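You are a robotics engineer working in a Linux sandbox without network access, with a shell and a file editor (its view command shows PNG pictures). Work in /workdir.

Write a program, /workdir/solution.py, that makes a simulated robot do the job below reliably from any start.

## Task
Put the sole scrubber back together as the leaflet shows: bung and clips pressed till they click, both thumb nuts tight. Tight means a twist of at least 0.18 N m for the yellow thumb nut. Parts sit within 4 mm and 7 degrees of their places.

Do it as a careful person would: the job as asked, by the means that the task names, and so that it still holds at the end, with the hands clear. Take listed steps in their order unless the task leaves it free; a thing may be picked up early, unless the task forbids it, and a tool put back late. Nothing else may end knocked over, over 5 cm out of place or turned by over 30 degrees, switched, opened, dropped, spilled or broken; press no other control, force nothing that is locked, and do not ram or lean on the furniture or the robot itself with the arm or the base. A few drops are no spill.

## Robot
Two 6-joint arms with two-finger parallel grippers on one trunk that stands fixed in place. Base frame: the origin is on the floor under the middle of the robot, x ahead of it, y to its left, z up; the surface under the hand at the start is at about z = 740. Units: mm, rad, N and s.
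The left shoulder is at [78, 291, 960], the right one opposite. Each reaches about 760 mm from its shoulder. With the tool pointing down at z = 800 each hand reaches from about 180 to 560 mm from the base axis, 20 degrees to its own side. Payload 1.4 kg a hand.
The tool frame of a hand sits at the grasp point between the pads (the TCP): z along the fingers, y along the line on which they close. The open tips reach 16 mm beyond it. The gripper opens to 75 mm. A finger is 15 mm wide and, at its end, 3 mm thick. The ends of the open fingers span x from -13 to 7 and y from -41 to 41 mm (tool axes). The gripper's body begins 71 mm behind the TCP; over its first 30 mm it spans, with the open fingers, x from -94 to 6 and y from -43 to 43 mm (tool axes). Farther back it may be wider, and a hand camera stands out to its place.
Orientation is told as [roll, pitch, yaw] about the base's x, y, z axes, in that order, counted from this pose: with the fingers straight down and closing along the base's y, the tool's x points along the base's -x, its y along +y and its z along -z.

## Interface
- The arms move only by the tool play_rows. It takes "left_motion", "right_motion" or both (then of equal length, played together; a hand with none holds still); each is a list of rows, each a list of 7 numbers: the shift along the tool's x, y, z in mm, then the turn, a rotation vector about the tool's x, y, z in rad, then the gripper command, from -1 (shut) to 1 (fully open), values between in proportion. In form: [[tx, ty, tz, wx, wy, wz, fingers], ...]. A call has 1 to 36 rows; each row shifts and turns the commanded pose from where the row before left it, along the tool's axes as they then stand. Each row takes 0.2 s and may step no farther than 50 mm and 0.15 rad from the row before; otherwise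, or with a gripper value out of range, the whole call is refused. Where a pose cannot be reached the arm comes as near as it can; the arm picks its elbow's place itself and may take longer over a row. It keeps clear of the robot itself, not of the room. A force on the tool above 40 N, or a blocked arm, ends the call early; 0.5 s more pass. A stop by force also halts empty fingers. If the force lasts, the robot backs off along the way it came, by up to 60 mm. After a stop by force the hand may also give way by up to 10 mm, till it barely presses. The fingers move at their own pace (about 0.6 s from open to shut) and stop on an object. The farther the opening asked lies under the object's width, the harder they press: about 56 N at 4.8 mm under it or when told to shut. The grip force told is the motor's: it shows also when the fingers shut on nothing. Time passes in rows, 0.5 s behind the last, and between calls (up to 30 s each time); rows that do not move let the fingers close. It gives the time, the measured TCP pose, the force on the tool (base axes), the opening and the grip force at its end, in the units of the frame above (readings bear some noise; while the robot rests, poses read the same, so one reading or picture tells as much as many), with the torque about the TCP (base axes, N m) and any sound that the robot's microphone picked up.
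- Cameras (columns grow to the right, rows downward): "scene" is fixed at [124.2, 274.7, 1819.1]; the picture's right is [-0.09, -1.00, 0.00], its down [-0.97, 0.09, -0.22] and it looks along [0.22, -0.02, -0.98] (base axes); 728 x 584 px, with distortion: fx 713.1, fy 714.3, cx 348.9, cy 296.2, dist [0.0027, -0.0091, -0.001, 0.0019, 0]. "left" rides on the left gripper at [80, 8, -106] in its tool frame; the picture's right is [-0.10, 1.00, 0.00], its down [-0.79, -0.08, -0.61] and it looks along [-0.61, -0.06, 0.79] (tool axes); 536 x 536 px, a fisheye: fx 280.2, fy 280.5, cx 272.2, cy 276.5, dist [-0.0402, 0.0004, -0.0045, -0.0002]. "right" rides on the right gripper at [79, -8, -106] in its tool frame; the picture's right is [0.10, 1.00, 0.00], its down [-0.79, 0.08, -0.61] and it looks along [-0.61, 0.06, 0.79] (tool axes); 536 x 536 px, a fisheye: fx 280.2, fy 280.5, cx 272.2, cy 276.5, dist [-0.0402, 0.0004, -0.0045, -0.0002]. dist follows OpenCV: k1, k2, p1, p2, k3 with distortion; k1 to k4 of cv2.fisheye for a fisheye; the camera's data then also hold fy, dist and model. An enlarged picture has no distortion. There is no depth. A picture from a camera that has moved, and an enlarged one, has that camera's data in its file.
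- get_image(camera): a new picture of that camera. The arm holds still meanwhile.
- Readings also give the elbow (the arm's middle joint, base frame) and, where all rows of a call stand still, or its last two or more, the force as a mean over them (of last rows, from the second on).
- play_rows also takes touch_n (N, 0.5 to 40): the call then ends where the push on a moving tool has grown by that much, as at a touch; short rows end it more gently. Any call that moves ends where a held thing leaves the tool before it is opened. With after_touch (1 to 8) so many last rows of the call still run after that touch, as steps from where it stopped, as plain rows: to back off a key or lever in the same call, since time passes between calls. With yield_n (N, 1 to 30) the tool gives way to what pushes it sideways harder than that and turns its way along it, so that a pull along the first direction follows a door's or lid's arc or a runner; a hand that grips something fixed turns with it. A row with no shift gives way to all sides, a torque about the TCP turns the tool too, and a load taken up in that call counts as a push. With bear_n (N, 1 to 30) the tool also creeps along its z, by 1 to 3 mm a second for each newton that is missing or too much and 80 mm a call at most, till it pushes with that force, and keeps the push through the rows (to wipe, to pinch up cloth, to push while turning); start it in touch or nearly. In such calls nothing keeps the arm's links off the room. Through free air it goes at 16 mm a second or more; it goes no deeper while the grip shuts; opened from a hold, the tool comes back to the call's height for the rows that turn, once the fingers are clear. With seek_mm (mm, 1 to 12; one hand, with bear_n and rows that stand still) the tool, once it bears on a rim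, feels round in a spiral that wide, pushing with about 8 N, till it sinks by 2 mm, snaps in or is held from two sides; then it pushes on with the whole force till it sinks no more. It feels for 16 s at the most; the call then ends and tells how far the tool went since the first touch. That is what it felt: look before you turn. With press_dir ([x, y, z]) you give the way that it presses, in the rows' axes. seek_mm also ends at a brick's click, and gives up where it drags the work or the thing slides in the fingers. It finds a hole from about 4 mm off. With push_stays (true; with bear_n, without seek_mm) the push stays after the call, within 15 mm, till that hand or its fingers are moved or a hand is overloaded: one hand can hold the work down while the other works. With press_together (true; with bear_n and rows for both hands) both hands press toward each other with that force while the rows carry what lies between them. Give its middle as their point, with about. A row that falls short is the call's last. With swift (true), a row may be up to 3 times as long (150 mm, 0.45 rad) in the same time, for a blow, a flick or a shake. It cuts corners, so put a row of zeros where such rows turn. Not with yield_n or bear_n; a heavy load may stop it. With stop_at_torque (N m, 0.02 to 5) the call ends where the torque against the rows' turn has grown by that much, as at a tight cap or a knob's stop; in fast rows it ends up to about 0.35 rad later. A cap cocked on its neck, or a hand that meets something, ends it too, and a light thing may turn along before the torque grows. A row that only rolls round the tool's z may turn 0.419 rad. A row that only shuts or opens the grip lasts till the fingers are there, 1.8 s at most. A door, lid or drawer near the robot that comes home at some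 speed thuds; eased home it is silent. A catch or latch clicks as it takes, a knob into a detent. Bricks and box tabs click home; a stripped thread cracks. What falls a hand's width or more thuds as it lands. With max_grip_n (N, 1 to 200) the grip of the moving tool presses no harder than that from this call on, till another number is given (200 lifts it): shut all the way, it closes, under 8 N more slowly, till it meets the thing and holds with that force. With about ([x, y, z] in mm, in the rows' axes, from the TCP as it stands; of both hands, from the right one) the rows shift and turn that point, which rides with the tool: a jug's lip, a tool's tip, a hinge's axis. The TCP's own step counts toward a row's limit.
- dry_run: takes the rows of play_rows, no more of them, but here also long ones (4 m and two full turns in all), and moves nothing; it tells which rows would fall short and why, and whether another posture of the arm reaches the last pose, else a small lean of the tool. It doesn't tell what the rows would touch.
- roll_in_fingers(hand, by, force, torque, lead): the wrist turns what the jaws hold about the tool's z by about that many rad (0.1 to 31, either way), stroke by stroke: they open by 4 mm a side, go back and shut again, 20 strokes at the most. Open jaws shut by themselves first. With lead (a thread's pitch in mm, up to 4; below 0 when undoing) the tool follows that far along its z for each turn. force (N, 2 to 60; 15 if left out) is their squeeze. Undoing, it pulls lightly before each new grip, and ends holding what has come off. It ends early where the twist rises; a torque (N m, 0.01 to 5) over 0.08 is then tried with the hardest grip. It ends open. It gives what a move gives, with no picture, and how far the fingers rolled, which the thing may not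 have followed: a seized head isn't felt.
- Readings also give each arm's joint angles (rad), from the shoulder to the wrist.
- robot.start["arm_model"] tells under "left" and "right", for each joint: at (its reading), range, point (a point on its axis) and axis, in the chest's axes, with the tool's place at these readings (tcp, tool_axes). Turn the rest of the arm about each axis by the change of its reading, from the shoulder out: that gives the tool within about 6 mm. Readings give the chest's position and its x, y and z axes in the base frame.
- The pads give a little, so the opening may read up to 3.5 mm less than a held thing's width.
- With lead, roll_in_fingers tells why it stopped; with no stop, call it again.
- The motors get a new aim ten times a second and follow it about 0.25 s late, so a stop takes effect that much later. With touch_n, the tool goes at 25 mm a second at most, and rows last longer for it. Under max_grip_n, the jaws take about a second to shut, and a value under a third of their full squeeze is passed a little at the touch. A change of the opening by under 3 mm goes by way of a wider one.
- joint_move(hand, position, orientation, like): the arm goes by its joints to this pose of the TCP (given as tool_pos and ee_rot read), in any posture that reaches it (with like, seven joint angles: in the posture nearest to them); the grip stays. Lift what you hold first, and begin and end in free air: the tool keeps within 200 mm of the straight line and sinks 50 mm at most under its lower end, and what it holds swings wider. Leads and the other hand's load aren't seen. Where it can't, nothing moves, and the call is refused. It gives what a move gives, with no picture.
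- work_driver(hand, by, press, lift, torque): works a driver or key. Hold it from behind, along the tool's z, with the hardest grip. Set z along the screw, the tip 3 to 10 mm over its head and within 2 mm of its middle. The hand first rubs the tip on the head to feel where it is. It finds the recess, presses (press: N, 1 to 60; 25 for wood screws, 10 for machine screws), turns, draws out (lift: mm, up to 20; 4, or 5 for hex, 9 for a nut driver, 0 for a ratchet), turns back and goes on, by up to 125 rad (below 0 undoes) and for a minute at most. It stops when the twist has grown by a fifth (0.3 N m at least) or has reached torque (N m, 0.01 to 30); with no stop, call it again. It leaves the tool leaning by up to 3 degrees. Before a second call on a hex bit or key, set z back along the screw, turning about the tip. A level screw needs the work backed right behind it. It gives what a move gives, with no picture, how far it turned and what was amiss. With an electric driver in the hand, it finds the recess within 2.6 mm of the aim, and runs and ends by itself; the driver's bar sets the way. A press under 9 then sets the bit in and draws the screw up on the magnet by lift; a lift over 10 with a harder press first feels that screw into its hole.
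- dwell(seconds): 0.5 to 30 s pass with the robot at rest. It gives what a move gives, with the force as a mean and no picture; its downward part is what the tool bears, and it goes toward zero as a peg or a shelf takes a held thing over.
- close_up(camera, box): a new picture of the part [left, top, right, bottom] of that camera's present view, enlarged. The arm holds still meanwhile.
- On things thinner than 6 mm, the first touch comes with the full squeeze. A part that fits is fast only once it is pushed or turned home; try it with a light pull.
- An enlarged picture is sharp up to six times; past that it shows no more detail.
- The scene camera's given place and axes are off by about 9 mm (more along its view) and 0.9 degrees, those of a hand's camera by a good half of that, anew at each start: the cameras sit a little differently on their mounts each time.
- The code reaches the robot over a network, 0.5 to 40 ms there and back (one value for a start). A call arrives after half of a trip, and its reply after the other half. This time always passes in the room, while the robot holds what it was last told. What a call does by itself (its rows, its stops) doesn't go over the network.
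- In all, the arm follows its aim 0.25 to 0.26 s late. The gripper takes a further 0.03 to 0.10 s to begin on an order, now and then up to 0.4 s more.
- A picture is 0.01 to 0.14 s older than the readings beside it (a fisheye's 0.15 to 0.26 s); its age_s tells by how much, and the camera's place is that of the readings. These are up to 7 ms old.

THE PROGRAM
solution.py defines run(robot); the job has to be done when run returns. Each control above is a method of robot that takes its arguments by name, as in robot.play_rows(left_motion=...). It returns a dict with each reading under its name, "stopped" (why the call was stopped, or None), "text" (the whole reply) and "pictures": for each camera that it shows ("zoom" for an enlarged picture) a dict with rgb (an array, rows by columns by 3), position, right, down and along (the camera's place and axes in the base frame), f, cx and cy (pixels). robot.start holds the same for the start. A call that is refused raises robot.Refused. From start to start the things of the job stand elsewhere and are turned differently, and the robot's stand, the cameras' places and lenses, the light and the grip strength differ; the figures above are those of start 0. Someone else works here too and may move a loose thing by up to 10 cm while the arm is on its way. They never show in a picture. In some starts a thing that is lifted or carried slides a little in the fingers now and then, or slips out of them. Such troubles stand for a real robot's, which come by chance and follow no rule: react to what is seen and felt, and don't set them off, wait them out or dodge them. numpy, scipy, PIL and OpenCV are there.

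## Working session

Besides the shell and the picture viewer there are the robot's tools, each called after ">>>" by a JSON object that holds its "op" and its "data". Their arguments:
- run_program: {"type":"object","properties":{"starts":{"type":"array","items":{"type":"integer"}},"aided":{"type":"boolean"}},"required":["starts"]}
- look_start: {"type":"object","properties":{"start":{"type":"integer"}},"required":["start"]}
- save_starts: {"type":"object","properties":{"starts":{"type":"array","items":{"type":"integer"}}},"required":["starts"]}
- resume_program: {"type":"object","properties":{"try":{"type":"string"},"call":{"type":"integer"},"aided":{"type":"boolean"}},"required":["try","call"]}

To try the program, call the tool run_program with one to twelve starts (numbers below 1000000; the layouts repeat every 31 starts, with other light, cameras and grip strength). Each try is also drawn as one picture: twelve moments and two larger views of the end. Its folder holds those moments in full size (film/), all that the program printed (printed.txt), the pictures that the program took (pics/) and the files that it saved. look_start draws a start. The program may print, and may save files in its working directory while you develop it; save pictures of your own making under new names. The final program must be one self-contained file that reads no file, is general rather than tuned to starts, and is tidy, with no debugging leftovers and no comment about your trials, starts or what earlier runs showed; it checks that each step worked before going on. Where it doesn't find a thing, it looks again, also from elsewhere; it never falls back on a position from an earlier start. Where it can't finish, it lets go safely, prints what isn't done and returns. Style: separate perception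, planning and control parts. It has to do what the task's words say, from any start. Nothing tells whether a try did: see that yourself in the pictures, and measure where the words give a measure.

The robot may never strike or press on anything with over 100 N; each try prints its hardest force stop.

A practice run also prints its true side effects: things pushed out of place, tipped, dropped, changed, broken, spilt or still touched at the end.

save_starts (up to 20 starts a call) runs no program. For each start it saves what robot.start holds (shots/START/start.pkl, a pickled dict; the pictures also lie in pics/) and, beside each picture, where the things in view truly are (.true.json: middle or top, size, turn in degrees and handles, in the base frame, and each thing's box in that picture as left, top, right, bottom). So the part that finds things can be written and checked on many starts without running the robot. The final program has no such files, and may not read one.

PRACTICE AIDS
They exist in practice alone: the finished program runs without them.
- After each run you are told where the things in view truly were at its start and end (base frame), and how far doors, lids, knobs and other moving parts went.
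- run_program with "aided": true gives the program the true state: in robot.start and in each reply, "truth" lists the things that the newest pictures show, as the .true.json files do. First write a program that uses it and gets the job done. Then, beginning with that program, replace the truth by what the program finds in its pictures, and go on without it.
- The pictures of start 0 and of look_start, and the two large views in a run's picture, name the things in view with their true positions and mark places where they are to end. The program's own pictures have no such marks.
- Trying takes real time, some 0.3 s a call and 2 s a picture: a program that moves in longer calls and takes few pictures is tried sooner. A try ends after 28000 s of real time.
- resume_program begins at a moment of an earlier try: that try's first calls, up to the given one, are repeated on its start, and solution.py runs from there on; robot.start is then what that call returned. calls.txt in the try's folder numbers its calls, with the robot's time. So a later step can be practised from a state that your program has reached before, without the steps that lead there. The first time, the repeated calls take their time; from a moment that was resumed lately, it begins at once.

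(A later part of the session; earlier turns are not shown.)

```bash
cd /workdir && cat tmp/hard.txt; tail -qn1 runs/019_*/notes.txt | tr '\n' ' '
```

```text
== 1 thumb nut base [217.  26. 752.] yaw -89 lean 0
   left w 30 merit -0.20 slack -2 (reach 238) clear -0.09 cost 0.4 swivel/incl/tilt [ -1. -11. -22.] [-0. -1. 12.] q [ 55.  25. 129.   9.  70. -33.] z [-0.17 -0.38 -0.91] y [ 0.98  0.01 -0.18]
   right w 30 merit 0.34 slack 4 (reach 235) clear 0.18 cost 0.4 swivel/incl/tilt [  1.   8. -32.] [ 1.  1. 13.] q [ 55.  28. 128.   1.  65. -31.] z [-0.14  0.52 -0.84] y [-0.99 -0.05  0.13]
== 13 sieve base [269. 291. 749.] yaw -79 lean 0
   left w 6 merit 0.59 slack 8 (reach 310) clear 0.34 cost 1.8 swivel/incl/tilt [ 32.   4. -14.] [10.  1. 19.] q [  5.  11. 148.  13. 103.  44.] z [ 0.13  0.21 -0.97] y [-0.68  0.73  0.06]
   right w 6 merit 1.43 slack 15 (reach 16) clear 0.80 cost 1.4 swivel/incl/tilt [ -2. -20.  10.] [-15.   2.  15.] q [  72.   73.   44.   44.   89. -112.] z [ 0.13  0.36 -0.92] y [ 0.14 -0.93 -0.35]
== 15 thumb nut base [ 183. -345.  750.] yaw -135 lean 0
   left w 30 merit -0.58 slack -5 (reach 0) clear -0.18 cost 1.6 swivel/incl/tilt [-18. -16.  33.] [-0. -2. 17.] q [ 69.  91.  15.  46.  63. 112.] z [-0.25 -0.53 -0.81] y [-0.64  0.72 -0.27]
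   right w 30 merit 0.25 slack 3 (reach 258) clear 0.17 cost 1.0 swivel/incl/tilt [-2.  2. 36.] [ 4. -2. 16.] q [ 12.  38. 134.  40. 107. -27.] z [-0.45 -0.39 -0.8 ] y [-0.68  0.73  0.03]
== 17 roller brush base [740.  85. 771.] yaw -130 lean 0
   left w 8 merit 1.43 slack 16 (reach 16) clear 0.75 cost 1.5 swivel/incl/tilt [ -6. -35. -31.] [72.  0.  2.] q [  8.  87.  42. -20.  87.  73.] z [ 0.92 -0.18 -0.33] y [-0.26  0.33 -0.91]
   left w 47 merit 1.50 slack 32 (reach 32) clear 0.95 cost 0.0 swivel/incl/tilt [ 0. -2.  2.] [-4.  0. -4.] q [  16.   77.   54.   -8.   72. -103.] z [ 0.68 -0.51 -0.53] y [ 0.41 -0.34  0.85]
   right w 8 merit -2.15 slack -21 (reach -21) clear -1.04 cost 1.3 swivel/incl/tilt [-15.  14. 147.] [62. -2. -2.] q [ 39. 100.  14.   2. 129. -75.] z [ 0.93 -0.04 -0.35] y [-0.35 -0.03 -0.93]
   right w 47 merit -1.61 slack -15 (reach -15) clear -0.76 cost 1.2 swivel/incl/tilt [-23.   4. 109.] [26. -1. -1.] q [ 27.  95.  14.  12.  69. -64.] z [ 0.56  0.68 -0.48] y [-0.71  0.09 -0.7 ]
== 17 axle clip base [ 470. -210.  754.] yaw 72 lean 0
   left w 28 merit -2.37 slack 16 (reach 16) clear -1.09 cost 3.9 swivel/incl/tilt [ 11.  36. -22.] [10. -3. 15.] q [ 58.  76.  42.  20. 101. -50.] z [ 0.5  -0.44 -0.75] y [ 0.8  -0.1   0.59]
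   right w 17 merit -1.74 slack 167 (reach 181) clear -0.79 cost 3.3 swivel/incl/tilt [-25.  25.   2.] [-20.  -4.  19.] q [  1.  37. 113.  13.  70.  46.] z [ 0.27  0.33 -0.9 ] y [0.61 0.66 0.43]
   right w 28 merit -2.58 slack 45 (reach 93) clear -1.23 cost 2.2 swivel/incl/tilt [ -1. -24.  28.] [ 8. -2. 10.] q [ -7.  58.  84.  56.  58. 103.] z [-0.19  0.55 -0.81] y [ 0.87 -0.29 -0.4 ]
== 20 axle clip base [180. 223. 758.] yaw -5 lean 0
   left w 17 merit -0.89 slack -7 (reach 266) clear -0.38 cost 2.4 swivel/incl/tilt [-33.  10.  37.] [ 5. -2. 17.] q [ -7.  38. 137.  40.  72.  42.] z [-0.48 -0.38 -0.79] y [-0.77  0.61  0.17]
   left w 28 merit 0.73 slack 8 (reach 332) clear 0.40 cost 1.1 swivel/incl/tilt [ 5.  7. -2.] [ 7.  0. 24.] q [ 31.   6. 153.  22.  98.  30.] z [ 0.04  0.13 -0.99] y [0.01 0.99 0.13]
   right w 17 merit -1.44 slack -12 (reach 0) clear -0.56 cost 5.1 swivel/incl/tilt [ 35.  37. -47.] [-5. -3. 18.] q [ 63.  88.  18.  67.  33. -36.] z [-0.72  0.42 -0.54] y [-0.69 -0.4   0.6 ]
   right w 28 merit 0.60 slack 7 (reach 16) clear 0.35 cost 1.1 swivel/incl/tilt [ 8.  8. -1.] [ 6. -1. 27.] q [72. 69. 43. 58. 88. 72.] z [ 0.    0.14 -0.99] y [-0.04  0.99  0.14]
== 22 sieve base [651. 242. 751.] yaw -17 lean 0
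   left w 6 merit 1.48 slack 16 (reach 16) clear 0.78 cost 0.4 swivel/incl/tilt [ -8.  -9. -43.] [-10.   1.  15.] q [ 14.  73.  43.  45. 130.  75.] z [ 0.41  0.56 -0.72] y [-0.89  0.43 -0.16]
== 22 roller brush base [709.  15. 766.] yaw -136 lean 0
   left w 8 merit 1.35 slack 19 (reach 19) clear 0.71 cost 1.4 swivel/incl/tilt [  0.  25. -28.] [72. -1.  2.] q [  20.   79.   46.   13.   42. -110.] z [ 0.17 -0.85 -0.51] y [ 0.41 -0.41  0.82]
   left w 47 merit 0.27 slack 6 (reach 6) clear 0.16 cost 1.1 swivel/incl/tilt [   0.  -11. -181.] [-36.   4.   1.] q [  26.   82.   31.   27.   76. -104.] z [ 0.44 -0.49 -0.75] y [ 0.52 -0.54  0.66]
   right w 8 merit 0.34 slack 4 (reach 4) clear 0.25 cost 2.1 swivel/incl/tilt [-30.  31. 160.] [68. -0. -3.] q [ 29.  80.  30.  32.  94. -53.] z [ 0.56  0.2  -0.8 ] y [-0.82  0.23 -0.52]
   right w 47 merit -1.19 slack -10 (reach -10) clear -0.56 cost 1.4 swivel/incl/tilt [ 19. -13. -37.] [-37.  -3.  -1.] q [ 27.  88.  15.  34.  88. -46.] z [ 0.57  0.32 -0.76] y [-0.81  0.36 -0.46]
== 26 sieve base [571. -28. 753.] yaw 23 lean 0
   left w 6 merit 1.50 slack 35 (reach 35) clear 0.87 cost 0.0 swivel/incl/tilt [  0.   0. -41.] [-1. -0. 14.] q [ 29.  67.  57.  22.  67. -31.] z [ 0.26 -0.6  -0.76] y [0.92 0.39 0.01]
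   right w 6 merit 1.47 slack 16 (reach 16) clear 0.76 cost 0.5 swivel/incl/tilt [  7. -14. -12.] [-11.   1.  14.] q [ 27.  71.  44.  52.  76. -90.] z [ 0.1   0.29 -0.95] y [-0.84 -0.48 -0.24]
== 26 roller brush base [ 698. -182.  768.] yaw -135 lean 0
   left w 8 merit -2.34 slack -23 (reach -23) clear -1.10 cost 1.5 swivel/incl/tilt [  3.   0. -14.] [63. -1.  5.] q [ 42. 103.  14. -15.  73. -86.] z [ 0.5  -0.83 -0.24] y [ 0.23 -0.14  0.96]
   left w 47 merit -2.80 slack -27 (reach -27) clear -1.32 cost 1.6 swivel/incl/tilt [-24.   2. 173.] [-31.   3.  -3.] q [ 40. 102.  14. -13.  79. -65.] z [ 0.6  -0.76 -0.24] y [0.48 0.1  0.87]
   right w 8 merit 1.45 slack 38 (reach 38) clear 0.79 cost 1.0 swivel/incl/tilt [ -0.  -4. 162.] [75. -0.  1.] q [ 11.  64.  60.  26. 100. -39.] z [ 0.51 -0.08 -0.86] y [-0.64  0.62 -0.44]
   right w 47 merit 0.65 slack 7 (reach 7) clear 0.35 cost 1.1 swivel/incl/tilt [ -8.  -3. -23.] [-37.  -1.   3.] q [ 11.  76.  35.  39.  93. -29.] z [ 0.5   0.03 -0.86] y [-0.58  0.76 -0.31]
== 7 side brush base [657. 133. 769.] yaw -91 lean 0
   left w 55 merit 1.45 slack 15 (reach 15) clear 0.77 cost 1.0 swivel/incl/tilt [  1.   0. -35.] [-1.  0. 49.] q [ 13.  70.  42.  36.  81. -17.] z [ 0.49 -0.28 -0.82] y [0.5  0.87 0.  ]
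   right w 55 merit -1.12 slack -10 (reach -10) clear -0.53 cost 1.3 swivel/incl/tilt [ -4.  11. -65.] [-3. -1. 44.] q [31. 93. 15.  6. 62. -2.] z [ 0.46  0.79 -0.41] y [-0.8   0.57  0.19]
== 11 axle clip base [599.  51. 759.] yaw -73 lean 0
   left w 17 merit 0.68 slack 8 (reach 8) clear 0.37 cost 1.4 swivel/incl/tilt [-20.  -5. -26.] [ 6. -0. 29.] q [27. 74. 35. 42. 97. 22.] z [ 0.44 -0.09 -0.89] y [ 0.04  1.   -0.09]
   left w 28 merit 0.07 slack 2 (reach 2) clear 0.11 cost 1.9 swivel/incl/tilt [ 36.  -7. -26.] [-1.  0. 23.] q [ 25.  80.  24.  50.  79. -11.] z [ 0.29 -0.35 -0.89] y [ 0.59  0.8  -0.12]
   right w 17 merit -0.22 slack 1 (reach 1) clear 0.00 cost 4.6 swivel/incl/tilt [-17.  40. -19.] [ 5. -1. 23.] q [22. 87. 21. 39. 64. 38.] z [ 0.32  0.61 -0.72] y [-0.    0.76  0.65]
   right w 28 merit -1.59 slack -14 (reach -14) clear -0.74 cost 2.1 swivel/incl/tilt [  4. -24. -57.] [-6. -4. 22.] q [ 20.  90.  16.  53.  32. -91.] z [-0.1   0.86 -0.5 ] y [-0.85 -0.34 -0.4 ]
== 25 thumb nut base [675.  37. 747.] yaw -90 lean 0
   left w 30 merit -1.01 slack -9 (reach -9) clear -0.49 cost 0.8 swivel/incl/tilt [-11.  11. -44.] [-1.  0. 14.] q [ 19.  89.  14.  38.  61. -50.] z [ 0.35 -0.61 -0.71] y [0.93 0.32 0.19]
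   right w 30 merit -0.71 slack -6 (reach -6) clear -0.32 cost 1.3 swivel/incl/tilt [  7. -10. -54.] [-3. -3. 17.] q [ 24.  92.  13.  24.  61. -37.] z [ 0.42  0.7  -0.58] y [-0.9   0.4  -0.17]
[1067 2082s] end [ 720 1599s] end [ 122  390s] end [ 878 1801s] end [ 908 2050s] end [ 798 1907s] end [ 784 1701s] end [ 886 1915s] end [ 737 1654s] end [ 788 1810s] end [ 724 1689s] end [ 595 1357s] end 
```

```bash
cd /workdir && ls && wc -l src/*.py
```

```text
ba.py
build.py
bundle.py
dev.py
exp
ins.sh
mkck.py
mont.py
notes.txt
nv.sh
nw.sh
pics
pl.sh
runs
shots
solution.py
src
start0
sub.py
t1.py
t10.py
t11.py
t12.py
t13.py
t14.py
t15.py
t16.py
t17.py
t18.py
t19.py
t2.py
t20.py
t21.py
t22.py
t23.py
t24.py
t25.py
t26.py
t27.py
t28.py
t29.py
t3.py
t30.py
t31.py
t32.py
t33.py
t34.py
t35.py
t36.py
t37.py
t38.py
t39.py
t4.py
t40.py
t41.py
t42.py
t43.py
t44.py
t45.py
t46.py
t47.py
t48.py
t49.py
t5.py
t50.py
t51.py
t52.py
t53.py
t54.py
t55.py
t56.py
t57.py
t58.py
t59.py
t6.py
t60.py
t61.py
t62.py
t63.py
t7.py
t8.py
t9.py
tmp
viz.py
   177 src/a_geom.py
    76 src/b_arm.py
    96 src/c_solids.py
   359 src/e_track.py
   220 src/f_models.py
   133 src/g_calib.py
   279 src/h_find.py
   454 src/p_plan.py
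   231 src/r_control.py
   171 src/s_survey.py
   207 src/t_handle.py
    78 src/u_nuts.py
   106 src/z_main.py
  2587 total
```

```bash
cd /workdir && cat ins.sh nw.sh nv.sh pl.sh; ls -d tries/* 2>/dev/null | tail -20; ls -d */ 
```

```text
#!/bin/bash
# ins.sh RUN : one line per part with its landings
for r in "$@"; do echo "== $r"; grep -a "SHORT\|STROKES\|twist \|PLAN\|entered\|lowered\|pressed\|  done\|STOPPED\|out of reach\|set down\|heard: pop\|Error" runs/$r/notes.txt | python3 -c "
import sys,re
line='';last=''
for l in sys.stdin:
    n=l[1:5].strip(); v=re.findall(r'\[([-\d. ]+)\]',l[12:]); v=[round(float(x),1) for x in v[0].split()] if v else []
    if 'PLAN' in l:
        if last!=n:
            print(line) if line else 0; line=n+' '+l.split('PLAN ')[1].split(' [')[0].split()[-1]+':'
        last=n
    elif 'SHORT' in l: line+=' SHORT'
    elif 'STROKES' in l: line+=' S'+l.split('STROKES ')[1].strip().replace(' ','/')
    elif 'twist ' in l: line+=' T'+l.split('lag ')[1].split()[0]+'/'+l.split('Mz ')[1].split()[0]
    elif 'entered' in l: line+=' E(%g,%g,%g)'%tuple(v)
    elif 'lowered' in l: line+=' L(%g,%g,%g)'%tuple(v)+('*' if 'snap' in l else '')
    elif 'pressed' in l: line+=' P%s:%g'%(l.split('pressed ')[1].split()[0],v[2])+('*' if 'snap' in l else '')
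    elif ' done' in l: line+=' done '+l.split('share ')[1][:4]+' '+str([round(float(x),1) for x in re.findall(r'\[([-\d. ]+)\]',l[12:])[1].split()])
    elif 'STOPPED' in l: line+=' STOP:'+l.split('): ')[1][:14]
    elif 'set down' in l: line+=' setdown'
    elif 'out of reach' in l: line+=' SHORT'
    elif 'pop' in l: line+=' POP'
    else: line+=' '+l.strip()[-60:]
print(line)" | cut -c1-${W:-330}; done
#!/bin/bash
# nw.sh RUN from to : very compact notes
W=400 ./nv.sh $1 $2 $3 | grep -v "believed\|TEXT \['\]\|study\|at part\|SEEK end\|changed by as much" | sed -e 's/ M \[.*short[^]]*\]//' -e 's/^\[ *\([0-9]*\) [0-9]*s\]/\1/' -e 's/Hold(yaw=//' -e 's/, .stopped in row.*//' -e 's/the [a-z]* tool went since the first touch/went/' | awk '!(/TRUE/ && /\[74[09]\.0/)' | cut -c1-${WW:-130}
#!/bin/bash
# nv.sh RUN [from-call] : compact notes
grep -v "route\|  base l\|  base r\|CHECKP\|^left\|^right\|^chest\|^the \|^ *File\|^    [~a-z]\|STOPPED" runs/$1/notes.txt | awk -v f=${2:-27} -v t=${3:-9999} '{ if (match($0,/^\[ *[0-9]+/)) c=substr($0,2,RLENGTH-1)+0; if (c>=f && c<=t) print }' | sed -e 's/; the commanded pose is now the measured one//g' -e 's/ {.*//' -e 's/  */ /g' | cut -c1-${W:-215}
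#!/bin/bash
L=${@:-$(seq 0 30)}; A=$(echo $L | tr ' ' '\n' | awk 'NR%2'); B=$(echo $L | tr ' ' '\n' | awk '!(NR%2)')
(python3 t18.py $A > tmp/a.txt 2>&1 & [ -n "$B" ] && python3 t18.py $B > tmp/b.txt 2>&1 || : > tmp/b.txt; wait); sort -n tmp/a.txt tmp/b.txt
exp/
pics/
runs/
shots/
src/
start0/
tmp/
```

```bash
cd /workdir && cat src/p_plan.py
```

```text
# =============================================================================
# Planning
# =============================================================================

TILTS = np.radians(np.arange(-45, 76, 7.5))
TIP_CORNERS = np.array([(7, 0, 16), (-6, 0, 16), (-20, 0, 0)], float)
GAPS = ((10.0, 0.0), (6.0, 0.3), (3.5, 0.9))
RELEASE_GAP = 3.5
LEAST_SLACK = 5.0
STOPOVER_HEIGHT = 30.0
AWKWARD, DEAD_END = 2.5, 10.0
STROKE_STEP, STROKE_STEPS, STROKE_OPENING = math.radians(7.5), 16, 41.0
CLEAR_SIGHT = unit(vec(-0.3, 0, 1))


@functools.lru_cache(maxsize=None)
def gripper_skin(opening):
    """Points all over the gripper, and the room in mm that each should keep."""
    fingers = [solid.skin(5 if solid.middle[2] > -13 else 9) for solid in finger_solids(opening)]
    rest = [solid.skin(15) for solid in palm_solids(opening) + CAMERA_SOLIDS + [ROLL_MOTOR]]
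    points = np.vstack(fingers + rest)
    return points, np.clip(2.5 + 0.1 * (16 - points[:, 2]), 2.5, 12), len(rest[-1])


def hold_pose(hold, tilt):
    """The tool's pose in a part's frame when it holds the part with a tilt."""
    tool = tool_pose(np.zeros(3), hold.yaw, tilt)
    tool = tool.shifted(-tool(PAD))
    return tool.shifted(UP * (hold.tips - tool(TIP_CORNERS)[:, 2].min()))


def backed_off(tool):
    return tool.shifted(-45 * tool.R[:, 2])


@dataclass
class Held:
    """A part in a hand, with its pose in the tool's frame."""
    kind: Kind
    hand: str
    width: float
    grip: Pose

    def tool_for(self, pose, height=0.0):
        return pose.shifted(UP * height) @ self.grip.inv()


@dataclass
class Grasp:
    """A hand, a hold and a tilt for a kind of part."""
    kind: Kind
    hand: str
    hold: Hold
    tilt: float

    @property
    def cost(self):
        return self.hold.cost + 0.8 * abs(self.tilt - 0.25)

    def held(self, lift=np.zeros(3)):
        """The part as this grasp holds it, with the tool shifted along the part's axes."""
        return Held(self.kind, self.hand, self.hold.width, hold_pose(self.hold, self.tilt).shifted(lift).inv())


def grasps_of(kind):
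    ways = itertools.product(HANDS, [hold for hold in kind.holds if hold.tips is not None], TILTS)
    return sorted((Grasp(kind, *way) for way in ways), key=lambda grasp: grasp.cost)


@dataclass
class Pick:
    """How to take a thing: the tool's pose on it, the shifts that it comes by and goes by, and the fingers' opening.

    A pick that is `askew` has a hold instead of a grasp; the closing fingers turn the thing into line.
    """
    grasp: object
    held: Held
    tool: Pose
    way_in: list
    way_out: list
    opening: float
    cost: float

    @property
    def askew(self):
        return isinstance(self.grasp, Hold)

    @property
    def start(self):
        return self.tool.shifted(self.way_in[-1])

    def along(self, way):
        return [self.tool.shifted(shift) for shift in way]


def bite(points):
    """How deep points in the tool's frame lie within the outline of the pads."""
    x, z = points[..., 0], points[..., 2]
    return np.min([16 - z, z + 19, 7 - x, 0.745 * (x + 6) - 0.667 * (z - 16)], axis=0)


def skewed_grips(kind, hold, settings):
    """Tool poses in a part's frame, as stacks of turns and places, and what each costs for being skew or shallow.

    A setting tells which of the part's alike turns is meant, the swivel, incline and tilt of the tool, and the place
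    of its pad's middle: across the hold's face, along the closing line, and in height.
    """
    frames = np.array(kind.alike)[settings[:, 0].astype(int)] @ turn_z(hold.yaw)
    turns = Rotation.from_euler("ZXY", settings[:, 1:4]).as_matrix() @ TOOL_DOWN
    places = settings[:, 4:] - turns @ PAD
    face = grid(np.linspace(*hold.across, 9), [-hold.width / 2, hold.width / 2], np.linspace(*hold.height, 9))
    depth = bite((face - places[:, None]) @ turns).reshape(-1, 9, 2, 9).max(axis=(1, 3)).min(axis=1)
    skew = np.linalg.norm(settings[:, 1:3] * kind.telling[[2, 0]] * (1, 1.6), axis=1)
    cost = hold.cost + 2.5 * skew ** 2 + np.clip(1.6 - depth / 4.5, 0, 1) + 0.1 * np.abs(settings[:, 5])
    return frames @ turns, np.einsum("nij,nj->ni", frames, places), np.where(depth > 3, cost, np.inf)


class Planner:
    """Chooses grips and paths that the arms reach and that keep clear of all that is known."""

    def __init__(self, calibration, world, without=None, besides=()):
        self.calibration, self.world = calibration, world
        placed = [*world.obstacles(without), (TRUNK, calibration.stand()), *((thing.kind.body, thing.pose) for thing in besides)]
        self.solids = [solid.placed(pose) for solids, pose in placed for solid in solids]

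    def distance(self, points, enough, table=TABLE - 2):
        """Each point's distance from the table and the obstacles, as far as it is below `enough`."""
        flat = points.reshape(-1, 3).astype(np.float32)
        columns = np.ascontiguousarray(flat.T)
        distance = np.minimum(columns[2] - table, enough)
        for solid in self.solids:
            low, high = solid.corners.min(axis=0) - enough, solid.corners.max(axis=0) + enough
            near = np.nonzero((columns[2] < high[2]) & (columns[0] > low[0]) & (columns[0] < high[0])
                              & (columns[1] > low[1]) & (columns[1] < high[1]))[0]
            distance[near] = np.minimum(distance[near], solid.depth(flat[near]))
        return distance.reshape(points.shape[:-1])

    def clearance(self, tools, joints, opening, load=None, least=0.0):
        """The share of the wanted room that the gripper and its load keep at each tool pose, 1 being all of it."""
        skin, wanted, motor = gripper_skin(round(opening))
        points = np.repeat(skin[None], len(tools), axis=0)
        unroll = Rotation.from_rotvec(joints[:, 5:] * UP * self.calibration.arms["left"].roll_sense).as_matrix()
        points[:, -motor:] = (points[:, -motor:] - ROLL_AXIS) @ unroll + ROLL_AXIS
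        if load is not None:
            points = np.concatenate([points, np.repeat(load[None], len(tools), axis=0)], axis=1)
            wanted = np.concatenate([wanted, np.full(len(load), 2.0)])
        points = points @ np.array([tool.R.T for tool in tools]) + np.array([tool.p for tool in tools])[:, None]
        wanted = np.maximum(wanted, least)
        return np.minimum((self.distance(points, wanted.max()) / wanted).min(axis=1), 1)

    def costs(self, hand, chains, opening):
        """What it costs to pass through each chain of tool poses, for want of reach and room (inf: impossible)."""
        joints, slack = self.calibration.solve(hand, [tool for chain in chains for tool in chain])
        joints, slack = joints.reshape(len(chains), -1, 6), slack.reshape(len(chains), -1).min(axis=1)
        across, down = np.array([chain[0].R[2, 1:] for chain in chains]).T
        room = np.where((slack > LEAST_SLACK) & (down < -0.3), 1.0, 0.0)
        for stage in range(joints.shape[1]):
            alive = np.nonzero(room > 0.2)[0]
            if len(alive):
                tools = [chains[index][stage] for index in alive]
                room[alive] = np.minimum(room[alive], self.clearance(tools, joints[alive, stage], opening))
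        posture = 0.05 * np.abs(joints[:, 0, 5]) + 0.1 * np.abs(joints[:, 0, 4] - math.pi / 2) + 0.6 * np.abs(across)
        for tried in self.world.in_vain:
            gaps = np.array([(np.linalg.norm(chain[0].p - tried.p) / 50, np.linalg.norm(chain[0].R - tried.R) / 0.3) for chain in chains])
            posture += np.exp(-np.sum(gaps ** 2, axis=1))
        return np.where(room > 0.2, 3 * (1 - room) + np.clip(1 - slack / 30, 0, 1) + posture, np.inf)

    def best_pick(self, thing, grasp, near=None):
        """The cheapest way to take a thing with a grasp, or None."""
        kind, heights = thing.kind, thing.pose(thing.kind.corners)[:, 2]
        ways = []
        for part in (thing.pose @ Pose(R) for R in kind.alike):
            tool = grasp.held().tool_for(part)
            lift = max(heights.min() + 3 - tool(TIP_CORNERS)[:, 2].min(), 0)
            if lift < 6 and tool.R[2, 2] < -0.45 and abs(tool.R[2, 1]) < (0.6 if kind is ROLLER else 0.3):
                ways.append((grasp.held(lift * part.R[2]), tool.shifted(UP * lift)))
        best = None
        for gap, gap_cost in GAPS if ways else ():
            opening = min(grasp.hold.width + 2 * gap, WIDE_OPEN)
            picks = []
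            for held, tool in ways:
                rise = max(heights.max() - tool(TIP_CORNERS)[:, 2].min() + 10, 32)
                cost = gap_cost + grasp.cost + (3 * near.gap(tool)[1] if near else 0)
                for slant, extra in ((UP, 0), (tool.R[:, 2] / tool.R[2, 2], 0.3)):
                    way = [UP * 12, UP * 12 + slant * rise]
                    picks.append(Pick(grasp, held, tool, way, way, opening, cost + extra))
            chains = [pick.along([0, pick.way_in[1] / 2, pick.way_in[1]]) for pick in picks]
            for pick, cost in zip(picks, self.costs(grasp.hand, chains, opening)):
                pick.cost += cost
            for pick in sorted(picks, key=lambda pick: pick.cost):
                if pick.cost >= (best.cost if best else np.inf):
                    break
                if self.lifts_freely(thing, pick):
                    best = pick
            if best and best.cost < grasp.cost + 0.5:
                break
        return best

    def lifts_freely(self, thing, pick):
        """Whether the palm spares the thing, and the thing comes out without brushing anything."""
        skin = thing.pose(thing.kind.skin)
        in_tool = pick.tool.inv()(skin)
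        if min(solid.depth(in_tool).min() for solid in palm_solids(round(pick.opening))) < 6:
            return False
        distance = self.distance(np.stack([skin + shift for shift in np.linspace(*pick.way_out, 3)]), 4.0)
        return distance[1:].min() >= min(distance[0].min() - 0.5, 3.0)

    def pick_askew(self, thing, hand, hold, near=None):
        """The cheapest way to get any grip on a thing by a hold, found by sampling; or None."""
        kind, random = thing.kind, np.random.default_rng(0)
        around = Planner(self.calibration, self.world, thing, [thing])
        low = (0, -0.6, -0.5, -math.pi, hold.across[0] - 4, 0, hold.height[0] - 4)
        high = (len(kind.alike), 0.6, 0.5, math.pi, hold.across[1] + 4, 0, hold.height[1] + 4)
        settings = random.uniform(low, high, (40000, 7))
        R, p, costs = skewed_grips(kind, hold, settings)
        R, p = thing.pose.R @ R, thing.pose(p)
        fitting = np.isfinite(costs) & (R[:, 2, 2] < -0.3) & (np.abs(R[:, 2, 1]) < (0.95 if kind is ROLLER else 0.5))
        if near:
            fitting &= np.einsum("nij,ij->n", R, near.R) > 1 + 2 * math.cos(0.45)
        if fitting.any():
            fitting[fitting] = self.calibration.solve(hand, list(map(Pose, R[fitting], p[fitting])))[1] > 0
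        settings, ranked = settings[fitting][:2500], []
        for scatter in (1, 0.6, 0.3, 0) if len(settings) else ():
            ranked = sorted(ranked + around.rate_askew(thing, hand, hold, settings), key=lambda pair: pair[0].cost)
            if not ranked:
                break
            settings = np.repeat([setting for _, setting in ranked[:12]], 40, axis=0)
            settings += scatter * random.normal(0, (0, 0.07, 0.07, 0.07, 2, 1, 2), settings.shape)
        return next((pick for pick in (self.with_way_out(thing, pick) for pick, _ in ranked[:40]) if pick), None)

    def rate_askew(self, thing, hand, hold, settings):
        """The picks that some settings give, each with its setting, as far as the open fingers get there."""
        R, p, costs = skewed_grips(thing.kind, hold, settings)
        top, rated = thing.pose(thing.kind.corners)[:, 2].max(), []
        tools = [thing.pose @ Pose(*pose) for pose in zip(R, p)]
        for gap, gap_cost in GAPS:
            opening = min(hold.width + 2 * gap, WIDE_OPEN)
            on = costs + gap_cost + self.costs(hand, [[tool] for tool in tools], opening)
            picks = []
            for index in np.argsort(on)[:min(np.isfinite(on).sum(), 60)]:
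                tool, setting = tools[index], settings[index]
                R, p, _ = skewed_grips(thing.kind, hold, setting[None] * (0, 0, 0, 1, 1, 0, 1))
                held = Held(thing.kind, hand, hold.width, Pose(R[0], p[0]).inv())
                for slant in (-tool.R[:, 2], unit(UP - tool.R[:, 1] * tool.R[2, 1])):
                    length = np.clip((top + 10 - tool(TIP_CORNERS)[:, 2].min()) / slant[2], 40, 60)
                    picks.append((Pick(hold, held, tool, [slant * 12, slant * length], [], opening, costs[index] + gap_cost), setting))
            chains = [pick.along([0, *pick.way_in, sum(pick.way_in) / 2]) for pick, _ in picks]
            for (pick, setting), cost in zip(picks, self.costs(hand, chains, opening) if picks else ()):
                pick.cost += cost
                rated += [(pick, setting)] if cost < np.inf else []
        return rated

    def with_way_out(self, thing, pick):
        """A pick with the straightest way up that frees the thing, or None."""
        inward = unit((self.calibration.stand()(self.calibration.arms[pick.held.hand].foot) - pick.tool.p) * (1, 1, 0))
        for slant in (UP, UP + 0.15 * inward, UP + 0.4 * inward, pick.way_in[0] / pick.way_in[0][2]):
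            pick.way_out = [slant * 12, slant * 45]
            chain = pick.along(np.linspace(*pick.way_out, 3))
            if self.costs(pick.held.hand, [chain], pick.held.width)[0] < np.inf and self.lifts_freely(thing, pick):
                return pick
        return None

    def pick_again(self, thing, pick):
        """A pick like an earlier one for a thing whose place is now known better, or None."""
        if pick.askew:
            return self.pick_askew(thing, pick.held.hand, pick.grasp, pick.tool)
        return self.best_pick(thing, pick.grasp, pick.tool)

    def lowering_costs(self, held, poses, height):
        """What it costs to lower a held part from a height into each of some poses, and to let it go."""
        chains = [[held.tool_for(pose, z) for z in np.linspace(0, height, 2 + int(height / 35))] for pose in poses]
        level = [abs(chain[0].R[2, 1]) < 0.6 for chain in chains]
        return np.where(level, self.costs(held.hand, chains, held.width + 2 * RELEASE_GAP), np.inf)

    def best_place(self, held, seat, near=None):
        """The cheapest turn of a seat for a held part, and its cost."""
        turned = [seat @ Pose(R) for R in held.kind.alike]
        costs = self.lowering_costs(held, turned, hover_height(held.kind, seat))
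        costs += [0.5 * near.gap(held.tool_for(pose))[1] if near else 0 for pose in turned]
        return turned[costs.argmin()], costs.min()

    def choose(self, thing, seats):
        """The cheapest way on for a thing: its cost, a Pick, and one of the seats or else a stopover."""
        picks, best = [], (np.inf, None, None)
        for grasp in grasps_of(thing.kind):
            pick = self.best_pick(thing, grasp) if grasp.cost < best[0] else None
            picks += [pick] if pick else []
            for seat in seats if pick and pick.cost < best[0] else ():
                best = min(best, (pick.cost + self.best_place(pick.held, seat)[1], pick, seat), key=cost_of)
        picks = best_few(picks, lambda pick: (pick.cost, pick.grasp))
        if not picks or picks[0].cost > AWKWARD:
            holds = {hold.width: hold for hold in thing.kind.holds[::-1]}.values()
            picks += filter(None, (self.pick_askew(thing, hand, hold) for hand in HANDS for hold in holds))
            picks.sort(key=lambda pick: pick.cost)
        if picks and best[0] > picks[0].cost + 2:
            cost, index, pose = self.best_stopover([(pick.cost, pick.held) for pick in picks], seats)
            best = min(best, (cost + 1, picks[index], pose), key=cost_of)
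        return best

    def best_stopover(self, ways, seats):
        """Where on the table a part is best set down, to be gripped anew for one of some seats.

        It can be held in several `ways`, each with its cost. Gives the cost, the way's index and the part's pose.
        """
        kind = ways[0][1].kind
        onward = [(grasp.cost + min(self.best_place(grasp.held(), seat)[1] for seat in seats), grasp) for grasp in grasps_of(kind)]
        onward = [(cost, grasp.held()) for cost, grasp in best_few(onward, lambda pair: pair) if cost < np.inf]
        good_enough = ways[0][0] + min(map(cost_of, onward), default=DEAD_END) + 0.8
        best, spots = (np.inf, 0, None), self.free_spots(kind, [held.hand for _, held in ways[:1] + onward[:1]])
        for rest in kind.rests:
            for x, y, _ in spots:
                poses = [kind.resting(yaw @ rest @ flip, x, y, TABLE) for flip in TWO_WAYS for yaw in ROUND]
                down = np.array([cost + self.lowering_costs(held, poses, STOPOVER_HEIGHT) for cost, held in ways])
                if down.min() >= best[0]:
                    continue
                up = np.full(len(poses), DEAD_END + ways[0][0] + poses[0].lean)
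                for cost, held in onward:
                    up = np.minimum(up, cost + self.lowering_costs(held, poses, STOPOVER_HEIGHT + 15))
                up = up.min() if kind.alike is ROUND and rest is kind.rests[0] else np.minimum(up, np.roll(up, len(ROUND)))
                way, index = np.unravel_index((down + up).argmin(), down.shape)
                best = min(best, ((down + up).min(), way, poses[index]), key=cost_of)
                if best[0] < good_enough:
                    return best
            if best[0] < DEAD_END + ways[0][0]:
                break
        return best

    def free_spots(self, kind, hands):
        """Places on the table with room for a part, those in easy reach of some hands first."""
        spots = grid(*(np.arange(*span, 35) for span in TABLE_TOP), [TABLE + 4])
        room = kind.shape.size / 2 + 28
        spots = spots[on_table(spots, kind.shape.size / 2 + 15) & (self.distance(spots, room, -np.inf) >= room)]
        feet = [self.calibration.stand()(self.calibration.arms[hand].foot) for hand in hands]
        awkward = sum((np.linalg.norm((spots - foot)[:, :2], axis=1) - 400) ** 2 for foot in feet)
        return spots[np.argsort(awkward)[:40]]

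    def best_stroke(self, seat):
        """The cheapest long clockwise stroke round a seated nut: its cost, the hand, and the tool's poses."""
        best = np.inf, None, None
        for grasp in grasps_of(NUT):
            if grasp.cost > best[0]:
                break
            tools = [grasp.held().tool_for(seat @ Pose(turn_z(-angle))) for angle in np.arange(0, 6.28, STROKE_STEP)]
            along = self.costs(grasp.hand, [[tool, tool.shifted(UP * 4)] for tool in tools], STROKE_OPENING)
            worst = self.costs(grasp.hand, [[backed_off(tool)] for tool in tools], STROKE_OPENING)
            for count in range(1, STROKE_STEPS + 2):
                worst = np.maximum(worst, np.roll(along, 1 - count))
                first = worst.argmin()
                cost = grasp.cost + worst[first] + 2.5 * (STROKE_STEPS + 1) / count
                best = min(best, (cost, grasp.hand, (2 * tools)[first:first + count]), key=cost_of) if count > 4 else best
        return best

    def first_free(self, hand, tools, room, sights=()):
        """The first of some tool poses that the arm reaches, that keeps so much room and that shows some points; or None."""
        joints, slack = self.calibration.solve(hand, tools)
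        for tool, angles in itertools.compress(zip(tools, joints), slack > 2 * LEAST_SLACK):
            if all(self.in_sight(hand, tool, sights)) and self.clearance([tool], angles[None], WIDE_OPEN, least=room)[0] >= 1:
                return tool
        return None

    def in_sight(self, hand, tool, points):
        """Which of some points no obstacle hides from a hand's camera."""
        eye = tool(self.calibration.mounts[hand].p)
        spokes = np.reshape(points, (-1, 3)) - eye
        return cast(self.solids if len(spokes) else (), eye, unit(spokes))[0] > np.linalg.norm(spokes, axis=1) - 2

    def lookout(self, hand, target, earlier=(), sights=()):
        """A tool pose whose camera looks down on a target and sees some points, unlike some earlier ones; or None."""
        toward = target - self.calibration.stand()(self.calibration.arms[hand].foot)
        bearing, options = math.atan2(toward[1], toward[0]), []
        for swing, tilt, distance, aside in grid(both_ways(2, 0.4), np.arange(-0.45, 0.7, 0.18), range(245, 520, 45), (0, 0.3)):
            tool = tool_pose(np.zeros(3), bearing + swing, tilt)
            tool = tool.shifted(target - tool(self.calibration.mounts[hand].p + distance * unit(CLEAR_SIGHT + (aside, 0, 0))))
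            cost = abs(distance - 280) / 250 + abs(tilt + 0.1) + 0.2 * abs(swing) + 2 * aside
            cost += sum(max(1.5 - np.linalg.norm(other.p - tool.p) / 100, 0) for other in earlier)
            if tool.p[2] > STUD_TOP + 45:
                options.append((cost, tool))
        return self.first_free(hand, [tool for _, tool in sorted(options, key=cost_of)], 45, sights)

    def parking(self, hand):
        """A tool pose that leaves the table to the other arm."""
        foot = self.calibration.arms[hand].foot
        bearings = np.sign(foot[1]) * vec(1.1, 0.9, 1.3, 1.5, 0.7, 1.7, 0.5)
        tools = [self.calibration.stand() @ tool_pose((*(foot + turn_z(bearing)[:, 0] * 235)[:2], 1015), bearing)
                 for bearing in bearings]
        return self.first_free(hand, tools, 70) or self.first_free(hand, tools, 35) or tools[0]

    def route(self, hand, start, goal, opening, load=None):
        """Joint angles to pass through from one set to another, and the share of the wanted room that they keep."""
        ends = [start, goal]
        tools = [self.calibration.tool(hand, joints) for joints in ends]
        enough = self.clearance(tools, np.array(ends), opening, load, 14).min() - 0.05
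        ways = [[], *([a] for end in tools for a in self.raised(hand, end))]
        ways += [[a, b] for a in self.raised(hand, tools[0]) for b in self.raised(hand, tools[1])]
        ways = sorted(([start, *way, goal] for way in ways), key=lambda way: sum(map(joint_gap, way, way[1:])))
        rooms, best, best_room = {}, None, -np.inf
        for way in ways:
            room = 1.0
            for a, b in zip(way, way[1:]):
                key = a.tobytes(), b.tobytes()
                if key not in rooms and room > best_room:
                    joints = np.linspace(a, b, math.ceil(joint_gap(a, b) / 18) + 2)
                    clear = self.clearance([self.calibration.tool(hand, q) for q in joints], joints, opening, load, 14)
                    rooms[key] = min(clear.min(), self.calibration.arms[hand].room(joints).min() / LEAST_SLACK)
                room = min(room, rooms.get(key, -np.inf))
            if room > best_room:
                best, best_room = way, room
            if room >= enough:
                break
        return best, best_room

    def raised(self, hand, tool):
        """Joint angles that hold the tool higher, and nearer to the arm's foot where that is needed."""
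        inward = unit((self.calibration.stand()(self.calibration.arms[hand].foot) - tool.p) * (1, 1, 0))
        found = []
        for height in (z for z in (30, 75, 120, 165, 215) if z > tool.p[2] - 20):
            pulls = [tool.shifted(UP * (height - tool.p[2]) + inward * pull) for pull in (0, 25, 50, 90, 140, 200, -50, -100)]
            joints, slack = self.calibration.solve(hand, pulls)
            found += list(joints[slack > LEAST_SLACK][[0, 2] if (slack > LEAST_SLACK).sum() > 2 else slice(1)])
        return found


def cost_of(option):
    return option[0]


def best_few(options, cost_and_grasp):
    """The cheapest option for each hand, hold and rough tilt, the cheapest first."""
    kept = {}
    for option in sorted(options, key=lambda option: cost_and_grasp(option)[0]):
        grasp = cost_and_grasp(option)[1]
        kept.setdefault((grasp.hand, grasp.hold, grasp.tilt // 0.39), option)
    return list(kept.values())[:6]


def next_tap(kind, landings):
    """The likeliest offset of an opening from its expected place, after a part has missed it at some offsets."""
    offsets = level_shifts(6, 0.25)
    chance = 1 / (1 + np.sum(offsets ** 2, axis=1) / 6) ** 2
    for landing in landings:
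        chance *= 1 - 0.92 * np.exp(-0.7 * np.sum(((offsets - landing)[:, :2] / kind.play) ** 2, axis=1) ** 2)
    return offsets[chance.argmax()]


def joint_gap(a, b):
    """About how many mm the gripper goes between two sets of joint angles."""
    return np.linalg.norm((b - a) * (450, 450, 400, 250, 200, 130))


def hover_height(kind, seat):
    """How far above its seat a part waits before it goes in."""
    return max(kind.entry, -seat.p[2] + 5) + 16
```

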